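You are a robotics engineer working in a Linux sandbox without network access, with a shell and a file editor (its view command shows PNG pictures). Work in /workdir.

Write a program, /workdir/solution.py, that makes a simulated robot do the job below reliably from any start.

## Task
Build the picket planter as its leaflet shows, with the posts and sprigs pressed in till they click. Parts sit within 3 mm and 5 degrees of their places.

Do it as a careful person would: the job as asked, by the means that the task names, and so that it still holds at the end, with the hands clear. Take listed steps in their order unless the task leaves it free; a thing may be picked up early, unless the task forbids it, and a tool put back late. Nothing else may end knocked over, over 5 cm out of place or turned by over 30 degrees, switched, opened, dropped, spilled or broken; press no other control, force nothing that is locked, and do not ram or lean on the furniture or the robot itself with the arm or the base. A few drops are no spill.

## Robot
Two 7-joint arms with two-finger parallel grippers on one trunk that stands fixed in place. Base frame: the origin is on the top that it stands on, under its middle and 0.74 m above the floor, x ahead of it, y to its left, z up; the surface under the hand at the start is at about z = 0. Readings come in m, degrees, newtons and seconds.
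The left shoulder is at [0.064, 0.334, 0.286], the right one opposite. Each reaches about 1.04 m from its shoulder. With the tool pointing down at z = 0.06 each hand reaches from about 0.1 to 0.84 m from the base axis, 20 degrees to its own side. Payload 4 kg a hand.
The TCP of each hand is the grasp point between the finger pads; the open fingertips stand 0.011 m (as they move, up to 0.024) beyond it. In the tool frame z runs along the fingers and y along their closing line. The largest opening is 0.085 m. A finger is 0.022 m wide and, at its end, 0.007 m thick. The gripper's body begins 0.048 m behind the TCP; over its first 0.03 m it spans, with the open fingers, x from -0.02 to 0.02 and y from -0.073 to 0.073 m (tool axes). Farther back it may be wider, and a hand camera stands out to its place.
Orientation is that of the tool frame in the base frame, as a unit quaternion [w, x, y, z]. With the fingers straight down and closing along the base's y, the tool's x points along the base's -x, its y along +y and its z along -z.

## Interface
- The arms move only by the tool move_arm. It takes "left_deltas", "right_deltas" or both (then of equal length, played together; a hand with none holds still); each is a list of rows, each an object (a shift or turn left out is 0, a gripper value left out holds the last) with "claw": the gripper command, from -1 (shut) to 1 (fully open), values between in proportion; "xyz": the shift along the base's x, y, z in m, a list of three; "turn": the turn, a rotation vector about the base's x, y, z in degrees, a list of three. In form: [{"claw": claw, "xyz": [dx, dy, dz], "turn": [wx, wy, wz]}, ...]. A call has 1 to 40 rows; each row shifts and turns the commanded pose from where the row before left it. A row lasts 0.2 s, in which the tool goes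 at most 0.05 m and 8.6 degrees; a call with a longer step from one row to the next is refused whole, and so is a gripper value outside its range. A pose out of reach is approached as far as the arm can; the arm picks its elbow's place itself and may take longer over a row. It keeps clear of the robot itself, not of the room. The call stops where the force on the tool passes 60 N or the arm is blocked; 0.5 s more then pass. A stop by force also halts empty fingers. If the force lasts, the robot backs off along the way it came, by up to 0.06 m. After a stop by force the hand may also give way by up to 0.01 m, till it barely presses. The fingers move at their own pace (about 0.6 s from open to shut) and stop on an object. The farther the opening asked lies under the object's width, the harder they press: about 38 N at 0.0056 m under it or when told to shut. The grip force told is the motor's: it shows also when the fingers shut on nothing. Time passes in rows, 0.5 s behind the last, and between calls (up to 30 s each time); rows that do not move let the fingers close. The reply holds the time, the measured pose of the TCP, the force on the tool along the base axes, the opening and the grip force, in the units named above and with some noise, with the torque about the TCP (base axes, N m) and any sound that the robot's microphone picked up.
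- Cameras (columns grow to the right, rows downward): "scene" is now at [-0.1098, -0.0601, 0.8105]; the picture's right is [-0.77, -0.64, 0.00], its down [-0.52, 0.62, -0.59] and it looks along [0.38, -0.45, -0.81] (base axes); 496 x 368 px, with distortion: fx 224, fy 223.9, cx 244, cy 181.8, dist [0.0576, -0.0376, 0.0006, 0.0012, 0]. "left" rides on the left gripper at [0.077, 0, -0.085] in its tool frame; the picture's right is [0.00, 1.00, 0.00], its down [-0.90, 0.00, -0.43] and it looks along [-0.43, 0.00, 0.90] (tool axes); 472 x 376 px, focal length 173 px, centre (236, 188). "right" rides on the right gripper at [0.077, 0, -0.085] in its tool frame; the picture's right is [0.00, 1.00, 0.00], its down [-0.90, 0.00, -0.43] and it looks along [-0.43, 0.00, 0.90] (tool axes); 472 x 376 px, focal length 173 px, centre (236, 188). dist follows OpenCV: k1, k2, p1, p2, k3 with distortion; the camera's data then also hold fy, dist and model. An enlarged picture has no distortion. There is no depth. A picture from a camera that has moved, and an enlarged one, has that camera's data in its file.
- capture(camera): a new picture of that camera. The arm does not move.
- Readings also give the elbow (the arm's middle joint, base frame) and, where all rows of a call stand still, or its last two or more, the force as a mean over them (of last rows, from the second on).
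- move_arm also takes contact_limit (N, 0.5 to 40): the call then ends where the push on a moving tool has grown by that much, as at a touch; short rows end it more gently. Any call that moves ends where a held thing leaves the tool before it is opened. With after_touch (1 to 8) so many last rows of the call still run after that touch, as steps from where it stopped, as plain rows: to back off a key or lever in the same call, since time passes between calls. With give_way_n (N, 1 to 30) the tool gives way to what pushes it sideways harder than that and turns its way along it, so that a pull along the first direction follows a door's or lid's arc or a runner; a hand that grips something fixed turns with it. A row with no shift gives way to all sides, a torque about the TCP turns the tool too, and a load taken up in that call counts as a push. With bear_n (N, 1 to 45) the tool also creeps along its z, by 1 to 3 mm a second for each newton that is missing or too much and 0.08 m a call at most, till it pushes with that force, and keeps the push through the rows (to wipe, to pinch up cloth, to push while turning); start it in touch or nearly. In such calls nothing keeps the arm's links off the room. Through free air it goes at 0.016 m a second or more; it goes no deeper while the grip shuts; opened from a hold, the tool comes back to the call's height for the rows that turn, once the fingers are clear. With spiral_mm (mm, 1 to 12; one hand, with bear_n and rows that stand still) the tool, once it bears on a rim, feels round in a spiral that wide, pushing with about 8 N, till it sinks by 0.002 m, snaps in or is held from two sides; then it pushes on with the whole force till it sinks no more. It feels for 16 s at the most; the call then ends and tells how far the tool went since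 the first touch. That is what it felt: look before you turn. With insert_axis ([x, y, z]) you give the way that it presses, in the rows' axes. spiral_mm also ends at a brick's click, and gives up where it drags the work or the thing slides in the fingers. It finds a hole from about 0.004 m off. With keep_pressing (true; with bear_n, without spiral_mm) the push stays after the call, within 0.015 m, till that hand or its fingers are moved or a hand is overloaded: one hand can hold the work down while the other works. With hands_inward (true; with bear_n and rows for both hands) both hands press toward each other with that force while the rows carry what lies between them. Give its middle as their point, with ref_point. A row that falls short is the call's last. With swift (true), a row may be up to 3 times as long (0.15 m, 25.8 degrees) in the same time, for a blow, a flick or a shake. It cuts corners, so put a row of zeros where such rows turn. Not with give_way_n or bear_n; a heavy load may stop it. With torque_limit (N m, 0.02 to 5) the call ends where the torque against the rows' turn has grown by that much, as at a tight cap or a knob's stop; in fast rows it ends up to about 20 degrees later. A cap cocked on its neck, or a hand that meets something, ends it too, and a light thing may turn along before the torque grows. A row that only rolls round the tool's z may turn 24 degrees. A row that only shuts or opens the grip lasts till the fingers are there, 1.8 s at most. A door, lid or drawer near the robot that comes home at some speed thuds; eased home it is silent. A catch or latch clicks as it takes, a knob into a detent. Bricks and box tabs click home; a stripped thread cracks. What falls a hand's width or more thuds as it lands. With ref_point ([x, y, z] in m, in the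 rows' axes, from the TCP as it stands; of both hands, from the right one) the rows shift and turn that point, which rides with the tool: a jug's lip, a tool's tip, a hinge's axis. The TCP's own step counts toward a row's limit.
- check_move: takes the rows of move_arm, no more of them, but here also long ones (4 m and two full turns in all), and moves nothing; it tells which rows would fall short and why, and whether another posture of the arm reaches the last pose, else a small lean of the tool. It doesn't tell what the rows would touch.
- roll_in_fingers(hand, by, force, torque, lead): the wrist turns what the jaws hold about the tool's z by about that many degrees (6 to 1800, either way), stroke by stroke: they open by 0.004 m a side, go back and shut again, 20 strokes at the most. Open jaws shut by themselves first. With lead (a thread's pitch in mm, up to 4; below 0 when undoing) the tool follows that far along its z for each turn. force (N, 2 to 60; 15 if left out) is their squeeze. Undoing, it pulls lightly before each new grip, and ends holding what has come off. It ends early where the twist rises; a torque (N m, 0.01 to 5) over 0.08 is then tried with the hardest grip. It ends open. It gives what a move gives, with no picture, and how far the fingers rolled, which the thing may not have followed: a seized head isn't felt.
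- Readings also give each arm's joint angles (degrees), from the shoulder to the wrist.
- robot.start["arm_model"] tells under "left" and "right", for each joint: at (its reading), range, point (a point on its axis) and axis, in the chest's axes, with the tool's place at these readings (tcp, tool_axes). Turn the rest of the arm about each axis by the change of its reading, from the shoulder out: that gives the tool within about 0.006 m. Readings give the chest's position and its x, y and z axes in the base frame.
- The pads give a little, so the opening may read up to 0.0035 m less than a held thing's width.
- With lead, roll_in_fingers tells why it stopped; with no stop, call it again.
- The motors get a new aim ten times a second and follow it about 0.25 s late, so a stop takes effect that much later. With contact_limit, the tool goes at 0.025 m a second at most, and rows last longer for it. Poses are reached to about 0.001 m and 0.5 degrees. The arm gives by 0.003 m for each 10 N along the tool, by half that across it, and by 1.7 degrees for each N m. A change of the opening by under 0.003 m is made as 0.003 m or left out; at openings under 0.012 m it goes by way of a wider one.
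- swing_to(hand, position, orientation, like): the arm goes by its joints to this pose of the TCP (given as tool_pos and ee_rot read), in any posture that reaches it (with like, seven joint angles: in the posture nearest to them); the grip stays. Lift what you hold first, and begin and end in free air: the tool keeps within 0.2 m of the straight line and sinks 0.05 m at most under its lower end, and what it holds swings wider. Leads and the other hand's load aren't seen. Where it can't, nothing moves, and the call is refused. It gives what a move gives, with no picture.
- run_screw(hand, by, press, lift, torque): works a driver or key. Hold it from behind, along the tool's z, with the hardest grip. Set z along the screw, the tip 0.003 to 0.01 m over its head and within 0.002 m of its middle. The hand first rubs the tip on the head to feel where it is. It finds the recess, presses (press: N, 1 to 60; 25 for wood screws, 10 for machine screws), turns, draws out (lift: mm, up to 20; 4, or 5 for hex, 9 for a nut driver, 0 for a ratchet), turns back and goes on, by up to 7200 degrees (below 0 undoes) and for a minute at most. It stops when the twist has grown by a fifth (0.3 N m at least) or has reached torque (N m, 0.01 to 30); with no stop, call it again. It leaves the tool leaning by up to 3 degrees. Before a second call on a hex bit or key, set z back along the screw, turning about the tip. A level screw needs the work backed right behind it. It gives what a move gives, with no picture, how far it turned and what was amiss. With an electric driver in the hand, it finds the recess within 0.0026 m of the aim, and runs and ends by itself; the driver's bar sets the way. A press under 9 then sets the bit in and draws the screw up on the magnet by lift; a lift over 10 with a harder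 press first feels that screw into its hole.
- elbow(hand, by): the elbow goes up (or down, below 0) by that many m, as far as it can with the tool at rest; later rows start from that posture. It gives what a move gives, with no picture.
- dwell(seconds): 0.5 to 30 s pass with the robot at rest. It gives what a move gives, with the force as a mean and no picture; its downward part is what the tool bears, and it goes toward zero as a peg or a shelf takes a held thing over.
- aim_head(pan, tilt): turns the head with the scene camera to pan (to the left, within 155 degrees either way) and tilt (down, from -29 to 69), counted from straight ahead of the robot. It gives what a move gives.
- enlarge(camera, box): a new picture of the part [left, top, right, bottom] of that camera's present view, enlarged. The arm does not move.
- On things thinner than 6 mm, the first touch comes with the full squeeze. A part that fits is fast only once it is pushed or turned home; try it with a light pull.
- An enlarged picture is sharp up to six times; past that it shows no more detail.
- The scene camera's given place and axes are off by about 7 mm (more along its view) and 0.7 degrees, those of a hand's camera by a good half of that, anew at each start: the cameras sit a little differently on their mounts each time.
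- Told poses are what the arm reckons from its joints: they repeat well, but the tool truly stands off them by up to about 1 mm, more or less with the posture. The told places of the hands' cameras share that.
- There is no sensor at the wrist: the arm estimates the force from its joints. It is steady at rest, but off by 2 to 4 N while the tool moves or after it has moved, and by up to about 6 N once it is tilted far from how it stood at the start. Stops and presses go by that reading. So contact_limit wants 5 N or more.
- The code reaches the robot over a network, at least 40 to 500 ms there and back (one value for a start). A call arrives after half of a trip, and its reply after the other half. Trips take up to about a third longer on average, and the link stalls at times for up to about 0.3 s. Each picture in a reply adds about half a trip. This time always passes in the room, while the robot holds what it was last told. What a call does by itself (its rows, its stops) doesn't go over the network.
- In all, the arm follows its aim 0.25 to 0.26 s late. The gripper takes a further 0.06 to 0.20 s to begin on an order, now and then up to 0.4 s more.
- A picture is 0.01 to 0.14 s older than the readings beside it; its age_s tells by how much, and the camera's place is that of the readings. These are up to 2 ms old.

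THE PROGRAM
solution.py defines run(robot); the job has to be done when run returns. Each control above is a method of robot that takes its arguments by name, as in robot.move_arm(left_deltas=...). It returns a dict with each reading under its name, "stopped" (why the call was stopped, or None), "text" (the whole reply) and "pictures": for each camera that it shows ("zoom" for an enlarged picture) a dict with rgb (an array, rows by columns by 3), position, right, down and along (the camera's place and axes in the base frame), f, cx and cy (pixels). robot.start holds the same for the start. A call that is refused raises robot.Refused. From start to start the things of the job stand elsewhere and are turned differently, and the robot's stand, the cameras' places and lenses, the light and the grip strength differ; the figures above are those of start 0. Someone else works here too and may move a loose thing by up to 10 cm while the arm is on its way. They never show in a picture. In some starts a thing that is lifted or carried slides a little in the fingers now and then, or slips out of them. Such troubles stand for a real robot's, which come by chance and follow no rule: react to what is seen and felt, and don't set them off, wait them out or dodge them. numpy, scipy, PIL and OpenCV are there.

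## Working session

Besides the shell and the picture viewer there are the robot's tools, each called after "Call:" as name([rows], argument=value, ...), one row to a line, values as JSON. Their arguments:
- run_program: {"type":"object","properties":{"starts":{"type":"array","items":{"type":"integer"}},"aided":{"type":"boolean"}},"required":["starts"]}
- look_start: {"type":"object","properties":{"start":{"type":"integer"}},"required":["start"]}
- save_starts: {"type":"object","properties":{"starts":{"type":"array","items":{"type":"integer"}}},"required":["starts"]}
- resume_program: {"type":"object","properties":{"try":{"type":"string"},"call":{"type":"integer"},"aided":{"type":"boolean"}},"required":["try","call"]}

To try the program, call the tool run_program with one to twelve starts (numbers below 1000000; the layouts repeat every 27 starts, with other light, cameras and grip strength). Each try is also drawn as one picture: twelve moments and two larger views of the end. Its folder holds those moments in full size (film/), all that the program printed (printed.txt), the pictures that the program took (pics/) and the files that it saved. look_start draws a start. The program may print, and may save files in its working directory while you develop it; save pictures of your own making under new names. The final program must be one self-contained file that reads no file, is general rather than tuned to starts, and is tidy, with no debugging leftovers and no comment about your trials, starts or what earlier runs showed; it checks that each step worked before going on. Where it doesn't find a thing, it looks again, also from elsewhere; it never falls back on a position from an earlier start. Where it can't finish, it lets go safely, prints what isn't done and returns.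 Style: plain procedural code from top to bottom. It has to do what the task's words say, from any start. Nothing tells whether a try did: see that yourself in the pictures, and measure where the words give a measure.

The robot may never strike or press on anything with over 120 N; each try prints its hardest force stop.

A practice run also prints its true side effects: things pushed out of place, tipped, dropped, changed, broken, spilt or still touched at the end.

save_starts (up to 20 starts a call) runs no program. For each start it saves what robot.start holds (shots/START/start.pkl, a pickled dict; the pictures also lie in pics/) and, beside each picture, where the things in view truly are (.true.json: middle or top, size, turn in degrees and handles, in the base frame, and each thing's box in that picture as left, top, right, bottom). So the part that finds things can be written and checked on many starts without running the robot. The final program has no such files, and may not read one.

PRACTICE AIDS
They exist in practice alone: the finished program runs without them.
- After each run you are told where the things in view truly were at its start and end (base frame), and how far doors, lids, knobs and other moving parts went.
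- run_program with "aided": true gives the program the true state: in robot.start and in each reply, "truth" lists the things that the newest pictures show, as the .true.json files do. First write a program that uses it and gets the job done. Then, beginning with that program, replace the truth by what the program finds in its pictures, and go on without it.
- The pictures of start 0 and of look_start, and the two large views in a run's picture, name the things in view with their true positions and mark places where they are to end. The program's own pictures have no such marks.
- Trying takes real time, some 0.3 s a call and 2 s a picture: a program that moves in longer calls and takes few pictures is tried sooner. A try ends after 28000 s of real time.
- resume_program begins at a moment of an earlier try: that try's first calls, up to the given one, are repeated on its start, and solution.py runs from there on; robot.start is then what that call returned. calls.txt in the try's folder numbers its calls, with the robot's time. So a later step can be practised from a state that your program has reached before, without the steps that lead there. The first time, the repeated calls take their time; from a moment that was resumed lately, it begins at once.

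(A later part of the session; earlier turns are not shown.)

```bash
cd /workdir && cat parts/52_find.py parts/54_survey.py
```

```text
def work_grid(job, step, height):
    return table_grid(np.arange(-0.1, 0.66, step), np.arange(job["edge"] - 0.02, job["edge"] + 0.82, step), height)


def best_frames(views, frames, samples, count):
    scores = np.concatenate([colour_scores(views, chunk, samples)
                             for chunk in np.array_split(frames, len(frames) // 2000 + 1)])
    return frames[np.argsort(-scores)[:count]]


def flat_frames(places, yaws):
    return np.array([pose(place, rot) for rot in spin_matrices(Z, np.radians(yaws)) for place in places])


def find_base(job, views):
    """The base's frame, or None."""
    grid, base = work_grid(job, 0.005, FOAM_TOP), MODELS["base"]
    foam = ndimage.uniform_filter(colour_votes(views, grid, FOAM), 21)
    fits = []
    for place in peaks(grid, foam, 0.4, 0.1, 2):
        frame = best_frames(views, flat_frames([place * [1, 1, 0]], range(0, 90, 5)), base["samples"], 1)[0]
        frame, _ = climb(lambda frames: colour_scores(views, frames, base["samples"]), frame, (20, 20, 0, 0, 0, 12))
        near = sorted(views, key=lambda view: -colour_scores([view], frame, base["samples"]))[:3]
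        fits += [fit_shape(base["shape"], frame @ turned(Z, a), near, (8, 8, 3, 0, 0, 4)) for a in (0, 90)]
    frame, share = max(fits, key=lambda fit: fit[1], default=(None, 0))
    return levelled(frame) if share > 0.25 else None


def levelled(frame, height=0.0):
    return pose([*frame[:2, 3], height], turn(Z, heading(frame[:3, 0])))


def pose_error(frame, other):
    """Shift (m) and turn (rad) from one frame to another, in the first one's axes."""
    between = inverse(frame) @ other
    return np.concatenate([between[:3, 3], Rotation.from_matrix(between[:3, :3]).as_rotvec()])


def calibrate(job, views):
    """Works out from views of the base where it is and how the hands' cameras sit; tells whether the views agree."""
    sightings = []
    for view in views:
        frame, _ = fit_shape(MODELS["base"]["shape"], job["base"], [view], (14, 14, 14, 1, 1, 3))
        frame, share = fit_shape(MODELS["base"]["shape"], frame, [view], (3, 3, 3, 1.5, 1.5, 1), tries=100)
        if share > 0.5:
            sightings.append((view, inverse(view["frame"]) @ frame))

    def unpack(values):
        mounts = {hand: nudged(np.eye(4), values[3 + 6 * k:9 + 6 * k]) for k, hand in enumerate(HANDS)}
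        return nudged(job["base"], np.array([values[0], values[1], 0, 0, 0, values[2]])), mounts

    def misses(values):
        base, mounts = unpack(values)
        noise = in_steps((0.5, 0.5, 0.5, 0.2, 0.2, 0.15))
        errors = [pose_error(base, view["told"] @ mounts[view["camera"]] @ seen) / noise for view, seen in sightings]
        return np.concatenate(errors + [values[3:] / np.tile(in_steps((3, 3, 3, 0.4, 0.4, 0.4)), 2)])

    solution = least_squares(misses, np.zeros(15), x_scale=1e-3)
    cameras = [view["camera"] for view, _ in sightings]
    if np.abs(solution.fun).max() > 6 or min(map(cameras.count, HANDS)) < 2:
        return False
    job["base"], mounts = unpack(solution.x)
    job["mount_error"].update(mounts)
    return True


def find_table(job, views):
    """The table's right and far edges; a wall stands just beyond each."""
    xs, ys = np.arange(0.0, 0.9, 0.002), np.arange(job["edge"] - 0.1, job["edge"] + 0.35, 0.002)
    wood = ndimage.binary_opening(colour_votes(views, table_grid(xs, ys), WOOD) > 0.7, np.ones((5, 5)))
    return ys[wood.sum(0) > 25].min(), xs[wood.sum(1) > 25].max()


def best_fit(views, frames, samples, spread, starts=4):
    """The best of these frames by colour, refined, and its score."""
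    return max((climb(lambda tried: colour_scores(views, tried, samples), frame, spread)
                for frame in best_frames(views, frames, samples, starts)),
               key=lambda fit: fit[1])


def find_leaflet(job, views):
    places = table_grid(np.arange(0.45, job["far"], 0.01), job["edge"] + np.arange(0.2, 0.7, 0.02)).reshape(-1, 3)
    frame, score = best_fit(views, flat_frames(places, range(-16, 17, 4)), MODELS["leaflet"]["samples"],
                            (8, 20, 0, 0, 0, 3), 2)
    return frame if score > 0.6 else None


def find_holder(job, views):
    grid, holder = work_grid(job, 0.002, 0.028), MODELS["holder"]
    wood = ndimage.uniform_filter(colour_votes(views, grid, WOOD), 15)
    holes = peaks(grid, colour_votes(views, grid, HOLLOW) * wood ** 3, 0.25, 0.02, 14)
    if not holes:
        return None
    frames = np.concatenate([flat_frames(holes, range(0, 360, 2)) @ pose(-hole) for hole in holder["samples"][:7, :3]])
    frame, share = max((fit_shape(holder["shape"], frame, views, (4, 4, 0, 0, 0, 2), tries=200)
                        for frame in best_frames(views, frames, holder["samples"], 6)),
                       key=lambda fit: fit[1])
    return frame if share > 0.3 else None


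def placed_samples(frame, samples):
    return np.column_stack([carry(frame, samples[:, :3]), samples[:, 3:]])


def find_rack(job, views):
    """The rack's frame, found by the parts that stand in it, or None."""
    parts = [placed_samples(slot, MODELS[kind]["samples"])[::2] * [1, 1, 1, 1, 2] for kind, slot in SLOTS]
    samples = np.vstack([MODELS["rack"]["samples"]] + parts)
    grid = work_grid(job, 0.003, 0.07)
    white = colour_votes(views, grid, WHITE) ** 2
    slender = (white - ndimage.grey_opening(white, 12)) * (np.linalg.norm(grid - job["base"][:3, 3], axis=-1) > 0.14)
    around = table_grid(np.arange(-0.07, 0.071, 0.01), np.arange(-0.07, 0.071, 0.01)).reshape(-1, 3)
    places = peaks(grid, ndimage.uniform_filter(slender, 55), 0, 0.15, 2)
    frames = np.concatenate([flat_frames(around + place * [1, 1, 0], range(0, 360, 6)) for place in places])
    frame, score = best_fit(views, frames, samples, (10, 10, 0, 0, 0, 6), 8)
    return frame if score > 0.65 else None


def sunk(kind, frames):
    """How far a part would reach below the table top in each of these frames."""
    balls = place_balls(frames, MODELS[kind]["balls"])
    return np.maximum(0, (0.7 * balls[..., 3] - balls[..., 2]).max(-1))


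def without(views, kind, frame):
    """The views with this part blanked out."""
    balls = place_balls(frame, MODELS[kind]["balls"] * [1, 1, 1, 1.1])
    for view in views:
        colour_masks(view)
    return [dict(view, free_range=np.where(free_range(view, balls) < 9, 0, view["free_range"])) for view in views]


def lying_score(views, kind, frames, known=()):
    """How well the colours show a sprig in these frames, less for reaching into the table or into known solids."""
    inside = gaps(place_balls(frames, MODELS[kind]["balls"][::3] * [1, 1, 1, 0.3]), known, 0.0).min(-1)
    return colour_scores(views, frames, MODELS[kind]["samples"]) - 25 * sunk(kind, frames) + 25 * inside


def lying_sprig(views, kind, place, known):
    """The best frame by colour for a sprig that lies with its leaves near this place."""
    middle = MODELS[kind]["middle"]
    ways = [turn(Z, a) @ turn(Y, tilt) for tilt in (70, 82, 91, 103) for a in range(0, 360, 7)]
    frames = np.array([pose(place, way) @ pose(shift * Z - middle) for way in ways for shift in (-0.012, 0, 0.012)])
    frame = frames[lying_score(views, kind, frames, known).argmax()]
    for spread in ((12, 12, 10, 10, 10, 0), (4, 4, 4, 3, 3, 0)):
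        frame, _ = climb(lambda tried: lying_score(views, kind, tried, known), frame, spread, middle, 120)
    return frame


def standing_score(views, kind, frame):
    """How well the views show a sprig standing there; from above, its stem is hidden."""
    head = SPRIG_LEAVES[kind] + HEAD
    if kind == "blossom":
        crown = samples_of(WHITE, 1, along_z([head + 0.008], 0.0125))
    else:
        crown = samples_of(FRUIT, 1, along_z([head], 0.009))
    leaves = samples_of(LEAF, 1, along_z(SPRIG_LEAVES[kind] + np.array([0.025, 0.04]), 0.014))
    return min(colour_scores(views, frame, crown), colour_scores(views, frame, leaves) + 0.25)


def leafy_places(job, views, count):
    grid = np.stack([work_grid(job, 0.006, height) for height in np.arange(0.02, 0.085, 0.008)], 2)
    leafy = ndimage.uniform_filter(colour_votes(views, grid, LEAF), (4, 4, 1)) - grid[..., 2]
    places, leafy = grid[leafy > 0.45], leafy[leafy > 0.45]
    outside = gaps(np.column_stack([places, 0 * leafy]), placed_solids(job["leaflet"], MODELS["leaflet"]["solids"])) > 0
    return peaks(places[outside], leafy[outside], 0.45, 0.028, count)


def standing_sprigs(job, views, wanted):
    """The sprigs of the wanted kinds that stand in the holder or in open holes of the base, as (kind, frame)."""
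    found, wanted = [], list(wanted)
    holes = carry(job["holder"], MODELS["holder"]["samples"][:7, :3])
    guesses = [(kind, pose(hole - SPRIG_PEG * Z)) for hole in holes for kind in sorted(set(wanted))]
    guesses += [(kind, job["base"] @ frame) for kind, frame in (PLACES[place] for place in open_places(job))]
    while wanted:
        best = max((guess for guess in guesses if guess[0] in wanted), key=lambda guess: standing_score(views, *guess))
        if standing_score(views, *best) < 0.5:
            break
        found.append(best)
        wanted.remove(best[0])
        views = without(views, *best)
    return found


def lying_sprigs(job, views, wanted):
    """The sprigs of the wanted kinds that lie about, as (kind, frame); the plainest are taken first."""
    found, left_over, known = [], views, obstacles(job)[1:]

    def is_wanted(kind):
        alike = ("blossom",) if kind == "blossom" else ("tall", "short")
        return sum(other in alike for other, _ in found) < sum(other in alike for other in wanted)

    def score(guess):
        return lying_score(left_over, *guess, known) if is_wanted(guess[0]) else 0

    for _ in range(3):
        if len(found) == len(wanted):
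            break
        guesses = [(kind, lying_sprig(left_over, kind, place, known))
                   for place in leafy_places(job, left_over, 2 * (len(wanted) - len(found)))
                   for kind in sorted(set(wanted))]
        for least in (0.8, 0.7, 0.6, 0.5):
            count = len(found)
            while guesses and score(best := max(guesses, key=score)) >= least:
                found.append(best)
                left_over = without(left_over, *best)
            if len(found) > count:
                break
    return sort_by_length(views, found, wanted)


def fit_part(views, kind, frame, spread, basis, tries=500):
    """Like fit_shape; the basis's z runs along the part. A blossom's five lobes are tried all round."""
    if kind != "blossom":
        return fit_shape(MODELS[kind]["shape"], frame, views, (*spread[:5], 0 if kind in SPRIG_LEAVES else spread[5]),
                         basis, tries=tries)
    return max((fit_shape(MODELS[kind]["shape"], frame @ turned(Z, spin), views, (*spread[:5], 13), basis, tries=tries)
                for spin in (0, -24, 24)),
               key=lambda fit: fit[1])


def fit_share(kind, frame, view):
    """The share of a part's edges that one view shows where this frame has them."""
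    return fit_shape(MODELS[kind]["shape"], frame, [view], (1, 1, 1, 0.5, 0.5, 0.5),
                     frame @ pose(MODELS[kind]["middle"]), tries=30)[1]


def fit_sprig(views, kind, frame, spread=(5, 5, 5, 2, 2)):
    return fit_part(views, kind, frame, spread, frame @ pose(MODELS[kind]["middle"]))


def fit_lying(views, kind, frame, reach):
    """Fits a lying sprig, both from its frame and from where the colours put it. One view doesn't tell its height."""
    stereo = len(views) > 1
    level = pose(frame[:3, 3], axes_along(frame[:3, 2], Z))
    by_colour, _ = climb(lambda tried: lying_score(views, kind, tried), level,
                         (reach * stereo, reach, reach, reach, reach * stereo / 2, 0), MODELS[kind]["middle"])
    fit = max((fit_sprig(views, kind, start, (5, 5, 4, 3, 3))
               for start in (frame, following(kind, frame, by_colour) @ frame)), key=lambda fit: fit[1])
    return max(fit, fit_sprig(views, kind, fit[0], (6, 6, 4, 4, 4)), key=lambda fit: fit[1])


def as_other_kind(kind, frame, other):
    return frame @ pose((SPRIG_LEAVES[kind] - SPRIG_LEAVES[other]) * Z)


def sort_by_length(views, sprigs, wanted):
    """Fits the sprigs' outlines, and tells the tall one from the short ones."""
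    fits = []
    for kind, frame in sprigs:
        fits.append({})
        for other in ["blossom"] if kind == "blossom" else sorted(set(wanted) - {"blossom"}):
            fitted, share = fit_lying(views, other, as_other_kind(kind, frame, other), 6)
            fits[-1][other] = fitted, share + lying_score(views, other, fitted)
    leads = [fit["tall"][1] - fit.get("short", (0, 0))[1] if "tall" in fit else -9 for fit in fits]
    all_there = sum("tall" in fit for fit in fits) > wanted.count("short")
    tall = int(np.argmax(leads)) if fits and (max(leads) > 0 or all_there) else None
    kinds = ["tall" if k == tall else "blossom" if "blossom" in fit else "short" for k, fit in enumerate(fits)]
    return [(kind, fit[kind][0]) for kind, fit in zip(kinds, fits)]


def lying_white_part(job, views, kind, known):
    """The frame of a post or panel that lies somewhere apart from the known solids, or None."""
    model = MODELS[kind]

    def score(frames):
        balls = place_balls(frames, model["balls"][::3] * [1, 1, 1, 0.5])
        return colour_scores(views, frames, model["lying"]) + 20 * np.minimum(gaps(balls, known, 0.001).min(-1), 0)

    grid = np.stack([work_grid(job, 0.005, height) for height in (0.007, 0.025, 0.045, 0.065)], 2)
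    white = ndimage.uniform_filter(colour_votes(views, grid, WHITE), (3, 3, 1)) - grid[..., 2]
    places, white = grid[white > 0.55], white[white > 0.55]
    apart = gaps(np.column_stack([places, 0 * white]), known) > 0
    ways = [turn(Z, a) @ turn(X, 90 + tilt) @ turn(Z, roll) for a in range(0, 360, 12) for tilt in (-50, -25, 0, 25)
            for roll in (-30, 0, 30)]
    guesses = []
    for place in peaks(places[apart], white[apart], 0.55, 0.035, 16):
        frames = np.array([pose(place, way) @ pose(shift * Z - model["middle"]) for way in ways
                           for shift in (-0.025, 0, 0.025)])
        guesses.append(climb(score, frames[score(frames).argmax()], (22, 8, 15, 12, 15, 15), model["middle"], 150))
    fits = []
    for frame, _ in sorted(guesses, key=lambda guess: -guess[1])[:3]:
        frame, _ = climb(score, frame, (8, 8, 8, 8, 8, 15), model["middle"])
        spread = (4, 4, 5, 5, 3, 10 if kind == "panel" else 45)
        frame, share = fit_shape(model["shape"], frame, views, spread, frame @ pose(model["middle"]))
        fits.append((share + score(frame), frame))
    worth, frame = max(fits, key=lambda fit: fit[0], default=(0, None))
    return frame if worth > 1.0 else None


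# ---------------------------------------------------------------- taking stock

WORK_AREA = [(0.45, 0.54), (0.47, 0.18), (0.28, 0.12), (0.08, 0.14), (0.1, 0.5), (0.28, 0.4)]
NEXT_DOOR = [(0.45, 0.76), (0.18, 0.76), (0.18, 0.96), (0.45, 0.96)]


def new_job(robot):
    start = robot.start
    job = {"robot": robot,
           "readings": {key: value for key, value in start.items() if key.startswith(HANDS)},
           "arms": {hand: read_arm(start["arm_model"][hand], np.array(start["chest position"])) for hand in HANDS},
           "mount_error": {camera: np.eye(4) for camera in (*HANDS, "scene")},
           "rng": np.random.default_rng(0),
           "edge": None, "far": 0.685,       # the table's right edge (y) and, till it is seen, a limit ahead (x)
           "base": None, "rack": None, "holder": None, "leaflet": None,
           "loose": [],                      # parts that stand or lie about: kind and frame
           "held": dict.fromkeys(HANDS),     # for each hand None, or kind, grasp and the part's frame in the tool's
           "built": [],                      # indices into PLACES
           "failed": [],                     # tool poses at which a pick did not work
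           "troubles": 0,                    # failed steps since the last part went in
           "clicked": False}
    job["aim"] = {hand: tool_pose(job, hand) for hand in HANDS}
    return job


def rough_edge(job):
    """The table's right edge as the head's camera sees it, with some margin."""
    edge = table_edge(make_view(job, "scene", job["robot"].start["pictures"]["scene"]))
    for pan in (-60, -35, -85):
        if edge is None:
            command(job, "aim_head", pan=pan, tilt=50)
            edge = table_edge(make_view(job, "scene", command(job, "capture", camera="scene")["pictures"]["scene"]))
    if edge is None:
        raise Trouble("the table was not found")
    return edge + 0.02


def overview(job, spots, slant=0):
    """Pictures of these spots (x, and y from the table's edge) from above, by a hand's camera."""
    views = []
    for x, y in spots:
        centre = (x, job["edge"] + y - 0.02, 0.02)
        camera, hand = "left" if centre[1] > 0.2 else "right", holding_hand(job)
        park(job, OTHER[camera])
        swing(job, camera, outlooks(job, camera, patch(centre, 0.17), 0.42, slant=slant))
        view = [close_up(job, camera, patch(centre, 0.23))]
        views += without(view, job["held"][hand]["kind"], held_frame(job, hand)) if hand else view
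    return views


def base_views(job):
    views = []
    for hand in ("right", "left"):
        park(job, OTHER[hand])
        for _ in range(3):
            own = [view for view in views if view["camera"] == hand]
            views.append(look_at(job, hand, patch(carry(job["base"], 0.04 * Z), 0.105), 0.33, unlike=own, slant=15))
    return views


def find_kit(job, views):
    """Finds the base, the rack and what stands round them; tells whether all were found."""
    job["base"] = find_base(job, views)
    if job["base"] is None or not calibrate(job, base_views(job)):
        return False
    for view in views:
        view["frame"] = view["told"] @ job["mount_error"][view["camera"]]
    job["edge"], job["far"] = find_table(job, views)
    leaflet, holder, rack = find_leaflet(job, views), find_holder(job, views), find_rack(job, views)
    if leaflet is None or holder is None or rack is None:
        return False
    job.update(leaflet=leaflet, holder=holder, rack=rack, border=rack[1, 3] + 0.105)
    job["loose"] = [{"kind": kind, "frame": rack @ slot, "slot": slot} for kind, slot in SLOTS]
    return True


def first_survey(job, slant):
    """Finds the table and the whole kit, in pictures taken at this slant."""
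    job["edge"] = rough_edge(job)
    views = overview(job, WORK_AREA, slant)
    if not find_kit(job, views):
        raise Trouble("the kit was not found")
    find_loose_parts(job, views)


def missing_kinds(job):
    """The kinds of the parts that are neither built in, nor held, nor at a known place."""
    kinds = [kind for place, (kind, _) in enumerate(PLACES) if place not in job["built"]]
    for part in job["loose"] + [held for held in job["held"].values() if held]:
        kinds.remove(part["kind"])
    return kinds


def find_again(job, views, name, parts):
    """The frame of a thing with these parts in it, where it was or else near there; None if it isn't seen."""
    shape, before = joined_shape(name, parts), job[name]
    near = sorted(views, key=lambda view: -lookup(view, patch(before[:3, 3], 0.14))[2].sum())[:4]
    samples = np.vstack([MODELS[name]["samples"]]
                        + [placed_samples(frame, MODELS[kind]["samples"]) * [1, 1, 1, 1, 0.4] for kind, frame in parts])
    steps = table_grid(np.arange(-0.13, 0.131, 0.01), np.arange(-0.13, 0.131, 0.01)).reshape(-1, 3)
    guess, _ = best_fit(views, before @ flat_frames(steps, range(-42, 43, 6)), samples[::2], (8, 8, 0, 0, 0, 5), 3)
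    stayed, moved = (fit_shape(shape, start, near, (9, 9, 1, 0, 0, 5)) for start in (before, guess))
    frame, share = moved if moved[1] > stayed[1] + 0.05 else stayed
    return levelled(frame) if share > 0.25 else None


def filled_slots(job, views):
    """The parts that stand in the rack."""
    parts = []
    for kind, slot in SLOTS:
        frame = job["rack"] @ slot
        if colour_scores(views, frame, MODELS[kind]["samples"]) > 0.6:
            parts.append({"kind": kind, "frame": frame, "slot": slot})
    return parts


def unsettled_parts(job, views):
    """The posts or panels that stand in the planter without being known to be home."""
    parts, hiders = [], placed_pieces(job["base"], planter_shape(job)["pieces"])
    for kind, frame in (PLACES[place] for place in open_places(job)):
        if kind not in SPRIG_LEAVES and colour_scores(views, job["base"] @ frame, MODELS[kind]["samples"]) > 0.85:
            frame, share = fit_shape(MODELS[kind]["shape"], job["base"] @ frame, views, (2, 2, 12, 2, 4, 2),
                                     hiders=hiders, tries=500)
            parts += [{"kind": kind, "frame": frame}] * int(share > 0.4)
    return parts


def find_loose_parts(job, views):
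    for name, parts in (("holder", []),
                        ("rack", [(part["kind"], part["slot"]) for part in job["loose"] if "slot" in part])):
        frame = find_again(job, views, name, parts)
        job[name] = job[name] if frame is None else frame
    job["loose"] = []
    for part in filled_slots(job, views) + unsettled_parts(job, views):
        job["loose"] += [part] * (part["kind"] in missing_kinds(job))
    for part in built_parts(job) + job["loose"]:
        views = without(views, part["kind"], part["frame"])
    for finder in (standing_sprigs, lying_sprigs):
        for kind, frame in finder(job, views, [kind for kind in missing_kinds(job) if kind in SPRIG_LEAVES]):
            job["loose"].append({"kind": kind, "frame": frame})
            views = without(views, kind, frame)
    for kind in [kind for kind in missing_kinds(job)[::-1] if kind not in SPRIG_LEAVES]:
        frame = lying_white_part(job, views, kind, obstacles(job))
        if frame is not None:
            job["loose"].append({"kind": kind, "frame": frame})
            views = without(views, kind, frame)


def take_stock(job, views):
    """Finds everything anew; tells whether nothing is missing."""
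    base = find_again(job, views, "base", [PLACES[place] for place in job["built"]])
    job["base"] = job["base"] if base is None else base
    find_loose_parts(job, views)
    return base is not None and not missing_kinds(job)


def survey_again(job):
    """Looks over the table again, and once more from other sides if something is still missing."""
    views = overview(job, WORK_AREA)
    if not take_stock(job, views):
        take_stock(job, views + overview(job, WORK_AREA, 30))
```

```bash
cd /workdir && cat parts/60_plan.py parts/70_hold.py
```

```text
# ---------------------------------------------------------------- planning grasps
# A grasp holds the tool's pose in the part's frame. Only "final" grasps can put a part into the planter.

def grasp_at(pinch, rot, width, depth, cost, zone, margin=0.012, final=False):
    """Fingers that come `margin` wider than `width` and close round the pinch point, their tips `depth` beyond it."""
    tool = pose(np.subtract(pinch, (fingertip(width) - depth) * rot[:, 2]), rot)
    return {"tool": tool, "pinch": np.array(pinch), "width": width, "open": width + margin,
            "cost": cost, "zone": zone, "final": final}


def leaning(lean, sideways=0):
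    """The tool's axes when it points at the part's foot, leaning about its closing line."""
    return turn(Y, lean) @ DOWN @ turn(X, sideways)


def lean_cost(lean):
    return (lean / 45) ** 2 + 0.4 * (lean > 0)


def sprig_grasps(kind):
    head, width, depth = SPRIG_LEAVES[kind] + HEAD, 0.031, 0.007
    if kind == "blossom":
        head, width, depth = head + 0.005, 0.029, 0.009
    grasps = []
    leans = [(a, 0) for a in range(-120, 121, 12)] + [(a, b) for a in range(-36, 1, 12) for b in (-12, 12)]
    for lean, sideways in leans:
        rot, sine, final = leaning(lean, sideways), np.sin(np.radians(lean)), -48 <= lean <= 0
        cost = 0.7 * lean_cost(lean) + abs(sideways) / 30 if final else 0.2
        pinch = head * Z + 0.004 * sine * rot[:, 0]
        grasps.append(grasp_at(pinch, rot, width, depth + 0.003 * abs(sine), cost, "top", 0.014, final))
    for height in sorted({0.048, SPRIG_LEAVES[kind] - 0.021}):
        for lean in (75, 90, 105, 120, 135, 150):
            grasps += [grasp_at(height * Z, leaning(side * lean), 0.006, 0.008, abs(lean - 95) / 150, "low", 0.02)
                       for side in (-1, 1)]
    for lean in (-135, -120, -105, -90, -75, 75, 90, 105, 120, 135):
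        grasps += [grasp_at(height * Z, leaning(lean), 0.006, 0.0055, 0.6 + (height < SPRIG_PEG) / 2, "low", 0.008)
                   for height in (0.009, 0.044, SPRIG_LEAVES[kind] - 0.014)]
    grasps += [grasp_at(head * Z, leaning(side * lean), width, 0.005, 0.6, "top", 0.008)
               for lean in range(45, 121, 15) for side in (-1, 1)]
    return grasps


def post_grasps():
    grasps = [grasp_at(0.085 * Z, leaning(lean), 0.018, 0.016, lean_cost(lean), "top", 0.01, final=True)
              for lean in range(-40, 31, 10)]
    for lean in (60, 75, 90, 105, 120):
        grasps += [grasp_at(height * Z, leaning(side * angle), 0.018, 0.007, abs(lean - 90) / 100, zone)
                   for side in (-1, 1) for height, zone, angle in ((0.082, "top", lean - 15), (0.03, "low", lean + 15))]
    return grasps


def panel_grasps():
    grasps = [grasp_at((x * np.sign(lean), 0, 0.061), leaning(lean), 0.008, 0.011, lean_cost(lean) + 8 * x, "top",
                       final=True)
              for lean in range(-40, 31, 10) for x in ((0, 0.02, 0.036) if abs(lean) > 15 else (0,))]
    grasps += [grasp_at((0, 0, 0.012), leaning(lean), 0.008, 0.01, 0.1, "low") for lean in (150, 180, 210)]
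    for lean in (-25, -12, 0, 12, 25):
        for roll in (0, 180):
            rot = turn(X, lean) @ np.column_stack([Z, X, Y]) @ turn(Z, roll)
            grasps += [grasp_at(height * Z, rot, 0.025, 0.0022 - abs(lean) / 9000, 0.1 + abs(lean) / 25, "flat", 0.007)
                       for height in (0.036, 0.082)]
    return grasps


def clear_of_part(kind, grasp):
    """Whether the open hand stays off the part; the panel's solids don't show the gaps between its pickets."""
    hand = place_balls(grasp["tool"], hand_balls(grasp["open"]))
    return grasp["zone"] == "flat" or gaps(hand, MODELS[kind]["solids"]).min() > 0.001


GRASPS = {kind: [grasp for grasp in grasps if clear_of_part(kind, grasp)] for kind, grasps in
          {"post": post_grasps(), "panel": panel_grasps(),
           **{kind: sprig_grasps(kind) for kind in SPRIG_LEAVES}}.items()}


def backed(tool, distance):
    return shifted(tool, -distance * tool[:3, 2])


def turns_of(kind):
    return np.array([turned(Z, angle) for angle in MODELS[kind]["turns"]])


def parked_solids(job, hand):
    return arm_solids(job["arms"][hand], PARKED[hand], rough_finger_balls(FULL_OPENING))


def best_option(job, hand, tools, width, way_of, solids, costs=0.0):
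    """Among the tool poses, the cheapest at which the fingers have room and the arm can go its way."""
    arm = job["arms"][hand]
    span = np.linalg.norm(tools[:, :3, 3] - 0.3095 * tools[:, :3, 2] - arm["points"][1], axis=1)
    stations = np.stack([tools @ pose(-back * Z) for back in (0, 0.015, 0.04)], 1)
    raised = np.stack([pose(up * Z) @ tools for up in (0, 0.055, 0.11)], 1)
    room = gaps(place_balls(stations, hand_balls(width)), solids + columns(job), 0.01).min((1, 2))
    berth = gaps(place_balls(raised, hand_balls(width)), columns(job), 0.03).min((1, 2))
    costs = costs + 0.7 * (1 - room / 0.01) ** 2 + (1 - berth / 0.03) ** 2 + 0.8 * np.abs(span - 0.47) + variety(job, 1)
    best = None
    for k in [k for k in np.argsort(costs) if room[k] > 0.001 and berth[k] > -0.008 and 0.23 < span[k] < 0.74][:8]:
        if best is not None and costs[k] > best["cost"] - 0.15:
            break
        way = way_of(tools[k])
        joints, merit = rate_postures(arm, way, solids + parked_solids(job, OTHER[hand]))
        if len(joints) and (best is None or costs[k] + 0.8 * (1 - merit[0]) < best["cost"]):
            best = {"hand": hand, "tool": tools[k], "way": way, "cost": costs[k] + 0.8 * (1 - merit[0])}
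    return best


def cheapest(options):
    return min(filter(None, options), key=lambda option: option["cost"], default=None)


def is_upright(part):
    return part["frame"][2, 2] > 0.95


def lift_for(part):
    return 0.11 if part["kind"] in ("post", "panel") else 0.06 if is_upright(part) else 0.09


def pick_option(job, hand, part, grasp, solids):
    tools = part["frame"] @ turns_of(part["kind"]) @ grasp["tool"]
    costs = 2.5 * tools[:, 2, 1] ** 2
    for tried in job["failed"]:
        costs += 1.5 * np.exp(-(np.linalg.norm(tools[:, :3, 3] - tried[:3, 3], axis=1) / 0.02) ** 2)
    option = best_option(job, hand, tools, grasp["open"],
                         lambda tool: [backed(tool, 0.07), tool, shifted(tool, lift_for(part) * Z)], solids, costs)
    return option and dict(option, grasp=grasp)


def hover_shift(job, place):
    """From a part's place to where it is held for a look: up, and away from the other sprigs or a near shoulder."""
    kind, frame = PLACES[place]
    if kind in SPRIG_LEAVES:
        return 0.1 * Z + 0.35 * job["base"][:3, :3] @ (frame[:3, 3] * [1, 1, 0])
    away = min(((carry(job["base"], frame[:3, 3]) - arm["points"][0]) * [1, 1, 0] for arm in job["arms"].values()),
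               key=np.linalg.norm)
    return (0.06 if kind == "post" else 0.108) * Z + np.clip(0.15 - np.linalg.norm(away), 0, 0.04) * unit(away)


def place_option(job, hand, place, grasp, solids, grip=None):
    kind, frame = PLACES[place]
    tools = job["base"] @ frame @ turns_of(kind) @ (grasp["tool"] if grip is None else inverse(grip))
    shifts = (hover_shift(job, place), hover_shift(job, place) * Z, -0.008 * Z)
    tools = tools[~crowds_other_arm(job, hand, pose(shifts[0]) @ tools, grasp["width"], 0.02)]
    blind = ~in_plain_sight(carry(job["base"] @ frame, 0.06 * Z), (tools @ CAMERA_MOUNT)[:, :3, 3] + 0.03 * Z, solids)
    option = best_option(job, hand, tools, grasp["open"] - 0.005,
                         lambda tool: [*(shifted(tool, by) for by in shifts), backed(tool, 0.05)], solids, 0.4 * blind)
    return option and dict(option, grasp=grasp)


def press_option(job, place):
    """How the tips of shut fingers can press on the top of a part."""
    kind, frame = PLACES[place]
    pinch = MODELS[kind]["top"] * Z + 0.0035 * Y
    leans = np.array([0, -15, -30])
    on_top = [grasp_at(pinch, leaning(lean), 0, 0, 0, "top")["tool"] for lean in leans]
    tools = np.concatenate([job["base"] @ frame @ turned(Z, spin) @ on_top for spin in range(0, 360, 30)])
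    solids = obstacles(but_for(job, place))
    options = [best_option(job, hand, tools, 0, lambda tool: [shifted(tool, 0.05 * Z), shifted(tool, -0.004 * Z)],
                           solids, np.tile(lean_cost(leans), 12))
               for hand in HANDS]
    return cheapest(options)


def rest_option(job, hand):
    """How the held part can be laid, as flat as may be, on a free spot of the table."""
    held, rng, solids = job["held"][hand], job["rng"], obstacles(job)
    model, count = MODELS[held["kind"]], 2500
    others = solids[1:] + [keep_out(job)] + columns(job)
    for tilt in (88, 60, 30, 0):
        frames = np.tile(np.eye(4), (count, 1, 1))
        frames[:, :3, :3] = spin_matrices(Z, rng.uniform(0, 2 * np.pi, count)) @ turn(X, tilt)
        spots = rng.uniform((0.05, job["edge"] + 0.05, 0), (job["far"] - 0.08, job["border"], 0), (count, 3))
        frames[:, :3, 3] = spots - frames[:, :3, :3] @ model["middle"]
        frames[:, 2, 3] -= (carry(frames[0], model["balls"][:, :3])[:, 2] - model["balls"][:, 3]).min()
        room = gaps(place_balls(frames, model["balls"]), others).min(1)
        costs = 2 * (1 - room / 0.05) ** 2 + 1.5 * np.linalg.norm(spots - (0.35, job["edge"] + 0.4, 0), axis=1)
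        best = [k for k in np.argsort(costs) if room[k] > 0.008][:60]
        tools = (frames[best, None] @ turns_of(held["kind"]) @ inverse(held["grip"])).reshape(-1, 4, 4)
        costs = np.repeat(costs[best], len(model["turns"])) + 0.5 * (1 + tools[:, 2, 2]) + 2.5 * tools[:, 2, 1] ** 2
        option = best and best_option(job, hand, tools, held["grasp"]["open"],
                                      lambda tool: [shifted(tool, 0.09 * Z), tool, backed(tool, 0.07)], solids, costs)
        if option:
            return option
    return None


def hand_gaps(kind, tool, width, grasp):
    """For each turn of the part, the room between a hand that holds it and one that comes for the grasp."""
    holder = place_balls(tool, hand_balls(width + 0.012))
    comer = place_balls(np.stack([turns_of(kind) @ backed(grasp["tool"], back) for back in (0, 0.03)], 1),
                        hand_balls(grasp["open"]))
    comer = comer.reshape(len(comer), -1, 4)
    return np.array([(cdist(balls[:, :3], holder[:, :3]) - balls[:, 3:] - holder[:, 3]).min() for balls in comer])


def can_pass(kind, held, grasp):
    return held["zone"] != grasp["zone"] and hand_gaps(kind, held["tool"], held["width"], grasp).max() > 0.006


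def passes_between(kind, start, end):
    """The hands and grasps by which a part gets from one option's hold to another's; None if there is no such chain."""
    if start["hand"] != end["hand"]:
        return [end] if can_pass(kind, start["grasp"], end["grasp"]) else None
    if start["grasp"] is end["grasp"]:
        return []
    for middle in sorted(GRASPS[kind], key=lambda grasp: grasp["cost"]):
        if can_pass(kind, start["grasp"], middle) and can_pass(kind, middle, end["grasp"]):
            return [{"hand": OTHER[start["hand"]], "grasp": middle}, end]
    return None


def pick_cost(grasp):
    return 0.2 if grasp["final"] else grasp["cost"]


def best_route(kind, starts, ends):
    """The cheapest way from one of the holds in `starts` to one in `ends`, as (cost, start, passes, end), or None."""
    routes = []
    for start, end in itertools.product(starts, ends):
        same_hand, same_grasp = start["hand"] == end["hand"], start["grasp"] is end["grasp"]
        extra = 0 if same_hand and same_grasp else (1.8 if same_hand else 1.1) + pick_cost(start["grasp"])
        routes.append((start["cost"] + end["cost"] + end["grasp"]["cost"] + extra, start, end))
    for cost, start, end in sorted(routes, key=lambda route: route[0])[:60]:
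        passes = passes_between(kind, start, end)
        if passes is not None:
            return cost, start, passes, end
    return None


def pick_options(job, part, give):
    solids = obstacles(job, part, give)
    grasps = [grasp for grasp in GRASPS[part["kind"]] if grasp["zone"] == "top" or not is_upright(part)]
    return [option for hand in HANDS for grasp in grasps if (option := pick_option(job, hand, part, grasp, solids))]


def place_options(job, place, spared=None):
    solids = obstacles(job, spared)
    grasps = [grasp for grasp in GRASPS[PLACES[place][0]] if grasp["final"]]
    return [option for hand in HANDS for grasp in grasps if (option := place_option(job, hand, place, grasp, solids))]


def plan_pass(job, giver, grasp):
    """A meeting in free air at which the other hand can take the held part with this grasp.

    Gives the posture of the giving arm, the part's frame and the pose of the taking tool."""
    taker, held, rng = OTHER[giver], job["held"][giver], job["rng"]
    room = hand_gaps(held["kind"], inverse(held["grip"]), held["grasp"]["width"], grasp)
    turns = turns_of(held["kind"])[room > min(0.02, room.max() - 0.002)]
    count = 6000
    frames = np.tile(np.eye(4), (count, 1, 1))
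    frames[:, :3, :3] = Rotation.random(count, rng).as_matrix()
    middle = np.clip(job["edge"] + 0.35, -0.22, 0)
    places = rng.uniform((0.3, middle - 0.08, 0.22), (0.45, middle + 0.08, 0.4), (count, 3))
    frames[:, :3, 3] = places - frames[:, :3, :3] @ MODELS[held["kind"]]["middle"]
    tools = {giver: frames @ inverse(held["grip"]),
             taker: frames @ turns[rng.integers(len(turns), size=count)] @ grasp["tool"]}
    wrists = {hand: tool[:, :3, 3] - 0.33 * tool[:, :3, 2] for hand, tool in tools.items()}
    costs = places[:, 2] + np.maximum(0, 0.4 - (wrists["left"] - wrists["right"])[:, 1]) * 3
    for hand, wrist in wrists.items():
        span = np.linalg.norm(wrist - job["arms"][hand]["points"][1], axis=1)
        costs += (np.maximum(0, np.abs(span - 0.46) - 0.1) + np.maximum(0, 0.33 - wrist[:, 2])
                  + np.maximum(0, job["edge"] + 0.12 - wrist[:, 1])) * 6
    costs += turn_angles(tool_pose(job, giver), tools[giver]) / 900
    solids, meetings = obstacles(job), []
    for k in np.argsort(costs)[:80]:
        give, take = tools[giver][k], tools[taker][k]
        give_joints, give_merit = rate_postures(job["arms"][giver], [give, backed(give, 0.07)],
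                                                solids + parked_solids(job, taker), carried_balls(job, giver))
        if len(give_joints):
            best = np.argmin(np.abs(give_joints - joint_angles(job, giver)).sum(1) / 1500 - give_merit)
            giving = arm_solids(job["arms"][giver], give_joints[best], rough_finger_balls(held["grasp"]["open"]))
            take_joints, take_merit = rate_postures(job["arms"][taker], [backed(take, 0.07), take], solids + giving)
            if len(take_joints):
                meetings.append((costs[k] - give_merit[best] - take_merit[0], give_joints[best], frames[k], take))
        if len(meetings) == 8:
            break
    if not meetings:
        raise Trouble(f"the hands found no place to pass the {held['kind']}")
    return min(meetings, key=lambda meeting: meeting[0])[1:]


# ---------------------------------------------------------------- choosing what to pick up

def part_gap(part, solids, lift=0.0):
    return gaps(place_balls(shifted(part["frame"], lift * Z), MODELS[part["kind"]]["balls"]), solids, 0.1).min()


def part_solids(part):
    return placed_solids(part["frame"], MODELS[part["kind"]]["solids"])


def is_covered(job, part):
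    """Whether another loose part lies on this one."""
    solids = [solid for other in job["loose"] if other is not part and not is_upright(other)
              for solid in part_solids(other)]
    return min(part_gap(part, solids, lift) for lift in (0.015, 0.03, 0.045)) < min(part_gap(part, solids), 0) - 0.004


def in_the_way(job):
    """The loose parts that lie where others are to go."""
    solids = [solid for place, (kind, frame) in enumerate(PLACES) if place not in job["built"]
              for solid in part_solids({"kind": kind, "frame": job["base"] @ frame})]
    return [part for part in job["loose"] if part_gap(part, solids) < 0.004]


def neighbours(job, parts):
    solids = [solid for part in parts for solid in part_solids(part)]
    return [other for other in job["loose"]
            if not is_upright(other) and all(other is not part for part in parts) and part_gap(other, solids) < 0.025]


def best_pick(job, part, ends, gives):
    """The best way to pick a part up, with its way into the planter in mind if `ends` are given.

    Where there is no other way, the fingers may brush lying sprigs aside, by one of the `gives` (m)."""
    for level, give in enumerate(gives):
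        starts = pick_options(job, part, give)
        route = best_route(part["kind"], starts, ends) if ends else None
        if route:
            pick = dict(route[1], cost=route[0])
        else:
            pick = cheapest(dict(start, cost=start["cost"] + pick_cost(start["grasp"]) + 3) for start in starts)
        if pick:
            return dict(pick, part=part, frame=part["frame"], ends=ends, give=give, cost=pick["cost"] + level)
    return None


def choose_pick(job, place):
    """What to pick up next: a part that is in the way, one for this place, or one that hems those in."""
    kind = PLACES[place][0]
    blocking, wanted = in_the_way(job), [part for part in job["loose"] if part["kind"] == kind]
    ends = place_options(job, place)
    for gives in ((0, 0.004), (0.004, 0.03)):
        for parts in (blocking, neighbours(job, blocking), wanted, neighbours(job, wanted)):
            pick = cheapest(best_pick(job, part, ends if part["kind"] == kind else [], gives)
                            for part in parts if gives[0] or not is_covered(job, part))
            if pick:
                return pick
    raise Trouble(f"no {kind} can be reached" if wanted else f"no {kind} was found")


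# ---------------------------------------------------------------- looking at what a hand holds

TRIES_PER_HOLD = 4


def holding_hand(job):
    return next((hand for hand in HANDS if job["held"][hand]), None)


def held_frame(job, hand):
    return tool_pose(job, hand) @ job["held"][hand]["grip"]


def extent(kind, frame):
    return carry(frame, MODELS[kind]["balls"][:, :3])


def following(kind, before, after):
    """The move that takes a part from one frame to another by the least turn that its symmetry allows."""
    if kind in SPRIG_LEAVES:
        return pose(after[:3, 3], axes_along(after[:3, 2], before[:3, 0])) @ inverse(before)
    return max(after @ turns_of(kind) @ inverse(before), key=np.trace)


def pinch_frame(job, hand):
    return tool_pose(job, hand) @ pose((fingertip(job["held"][hand]["grasp"]["width"]) - 0.01) * Z)


def fit_held(job, hand, views, slack):
    """Fits the held part to the views; gives its frame and the share of edges that fit, 0 if the colours disagree.

    Mostly a part can slide, and turn about the closing line. A sprig is a little squashed."""
    kind, fingers, frame = job["held"][hand]["kind"], pinch_frame(job, hand), held_frame(job, hand)
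    pinch = carry(inverse(frame), fingers[:3, 3])
    basis = pose(carry(frame, pinch * [kind == "panel", 0, 1]),
                 axes_along(frame[:3, 2], np.cross(fingers[:3, 1], frame[:3, 2])))
    across = basis[:3, 1] @ frame[:3, :3]
    squash = (kind in SPRIG_LEAVES) * SPRIG_GIVE / (opening(job, hand) + SPRIG_GIVE)
    frame, share = fit_part(views, kind, frame @ pose(rot=np.eye(3) - squash * np.outer(across, across)),
                            slack * np.array([4, 3, 4, 3, 5, 3]), basis, int(600 * slack ** 2))
    frame = pose(frame[:3, 3], axes_along(frame[:3, 2], frame[:3, 0]))
    return frame, share * (colour_scores(views, frame, MODELS[kind]["samples"]) > 0.3)


def has_lost(job, hand):
    return opening(job, hand) < 0.002


def check_hold(job, hand):
    if has_lost(job, hand):
        raise Trouble(f"the {job['held'][hand]['kind']} has slipped out")


def measure_grip(job, hand, views, wary=False):
    """Works out from the views how the part sits in the fingers now; tells whether they show it well enough for that.

    Among other parts, whose edges can mislead, it is `wary`: it takes only small and clear corrections."""
    check_hold(job, hand)
    frame, share = fit_held(job, hand, views, 1)
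    if share < 0.6 and not wary:
        far_frame, far_share = fit_held(job, hand, views, 3.5)
        if far_share > share + 0.1:
            frame, share = far_frame, far_share
    if share < (0.4 if wary else GOOD_FIT):
        return False
    job["held"][hand]["grip"] = inverse(tool_pose(job, hand)) @ frame
    return True


def seek_in_fingers(job, hand):
    """Finds roughly, by its colours, a part that has swung round in the fingers; such a hold is given up."""
    held, fingers, before = job["held"][hand], pinch_frame(job, hand), held_frame(job, hand)
    views = [close_up(job, camera, patch(fingers[:3, 3], 0.16, 0.16)) for camera in HANDS]
    for part in built_parts(job) + job["loose"]:
        views = without(views, part["kind"], part["frame"])
    samples, frame = MODELS[held["kind"]].get("lying", MODELS[held["kind"]]["samples"]), before
    for spread in ((12, 1, 12, 25, 150, 25), (4, 0, 4, 8, 8, 8)):
        frame = best_frames(views, varied(fingers, frame, job["rng"].uniform(-1, 1, (30000, 6)) * in_steps(spread)),
                            samples, 1)[0]
    if colour_scores(views, frame, samples) > colour_scores(views, before, samples) + 0.25:
        held.update(grip=inverse(tool_pose(job, hand)) @ frame, troubles=TRIES_PER_HOLD)


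def watch(job, hand, points, avoid, screens):
    """Brings the other hand's camera to where it sees these points from the side that this hand's can't judge."""
    side = unit(tool_pose(job, hand)[:3, 1] * [1, 1, 0])
    toward = [0.7 * Z + side, 0.7 * Z - side]
    swing(job, OTHER[hand], outlooks(job, OTHER[hand], points, 0.27, toward=toward, avoid=avoid, screens=screens))
```

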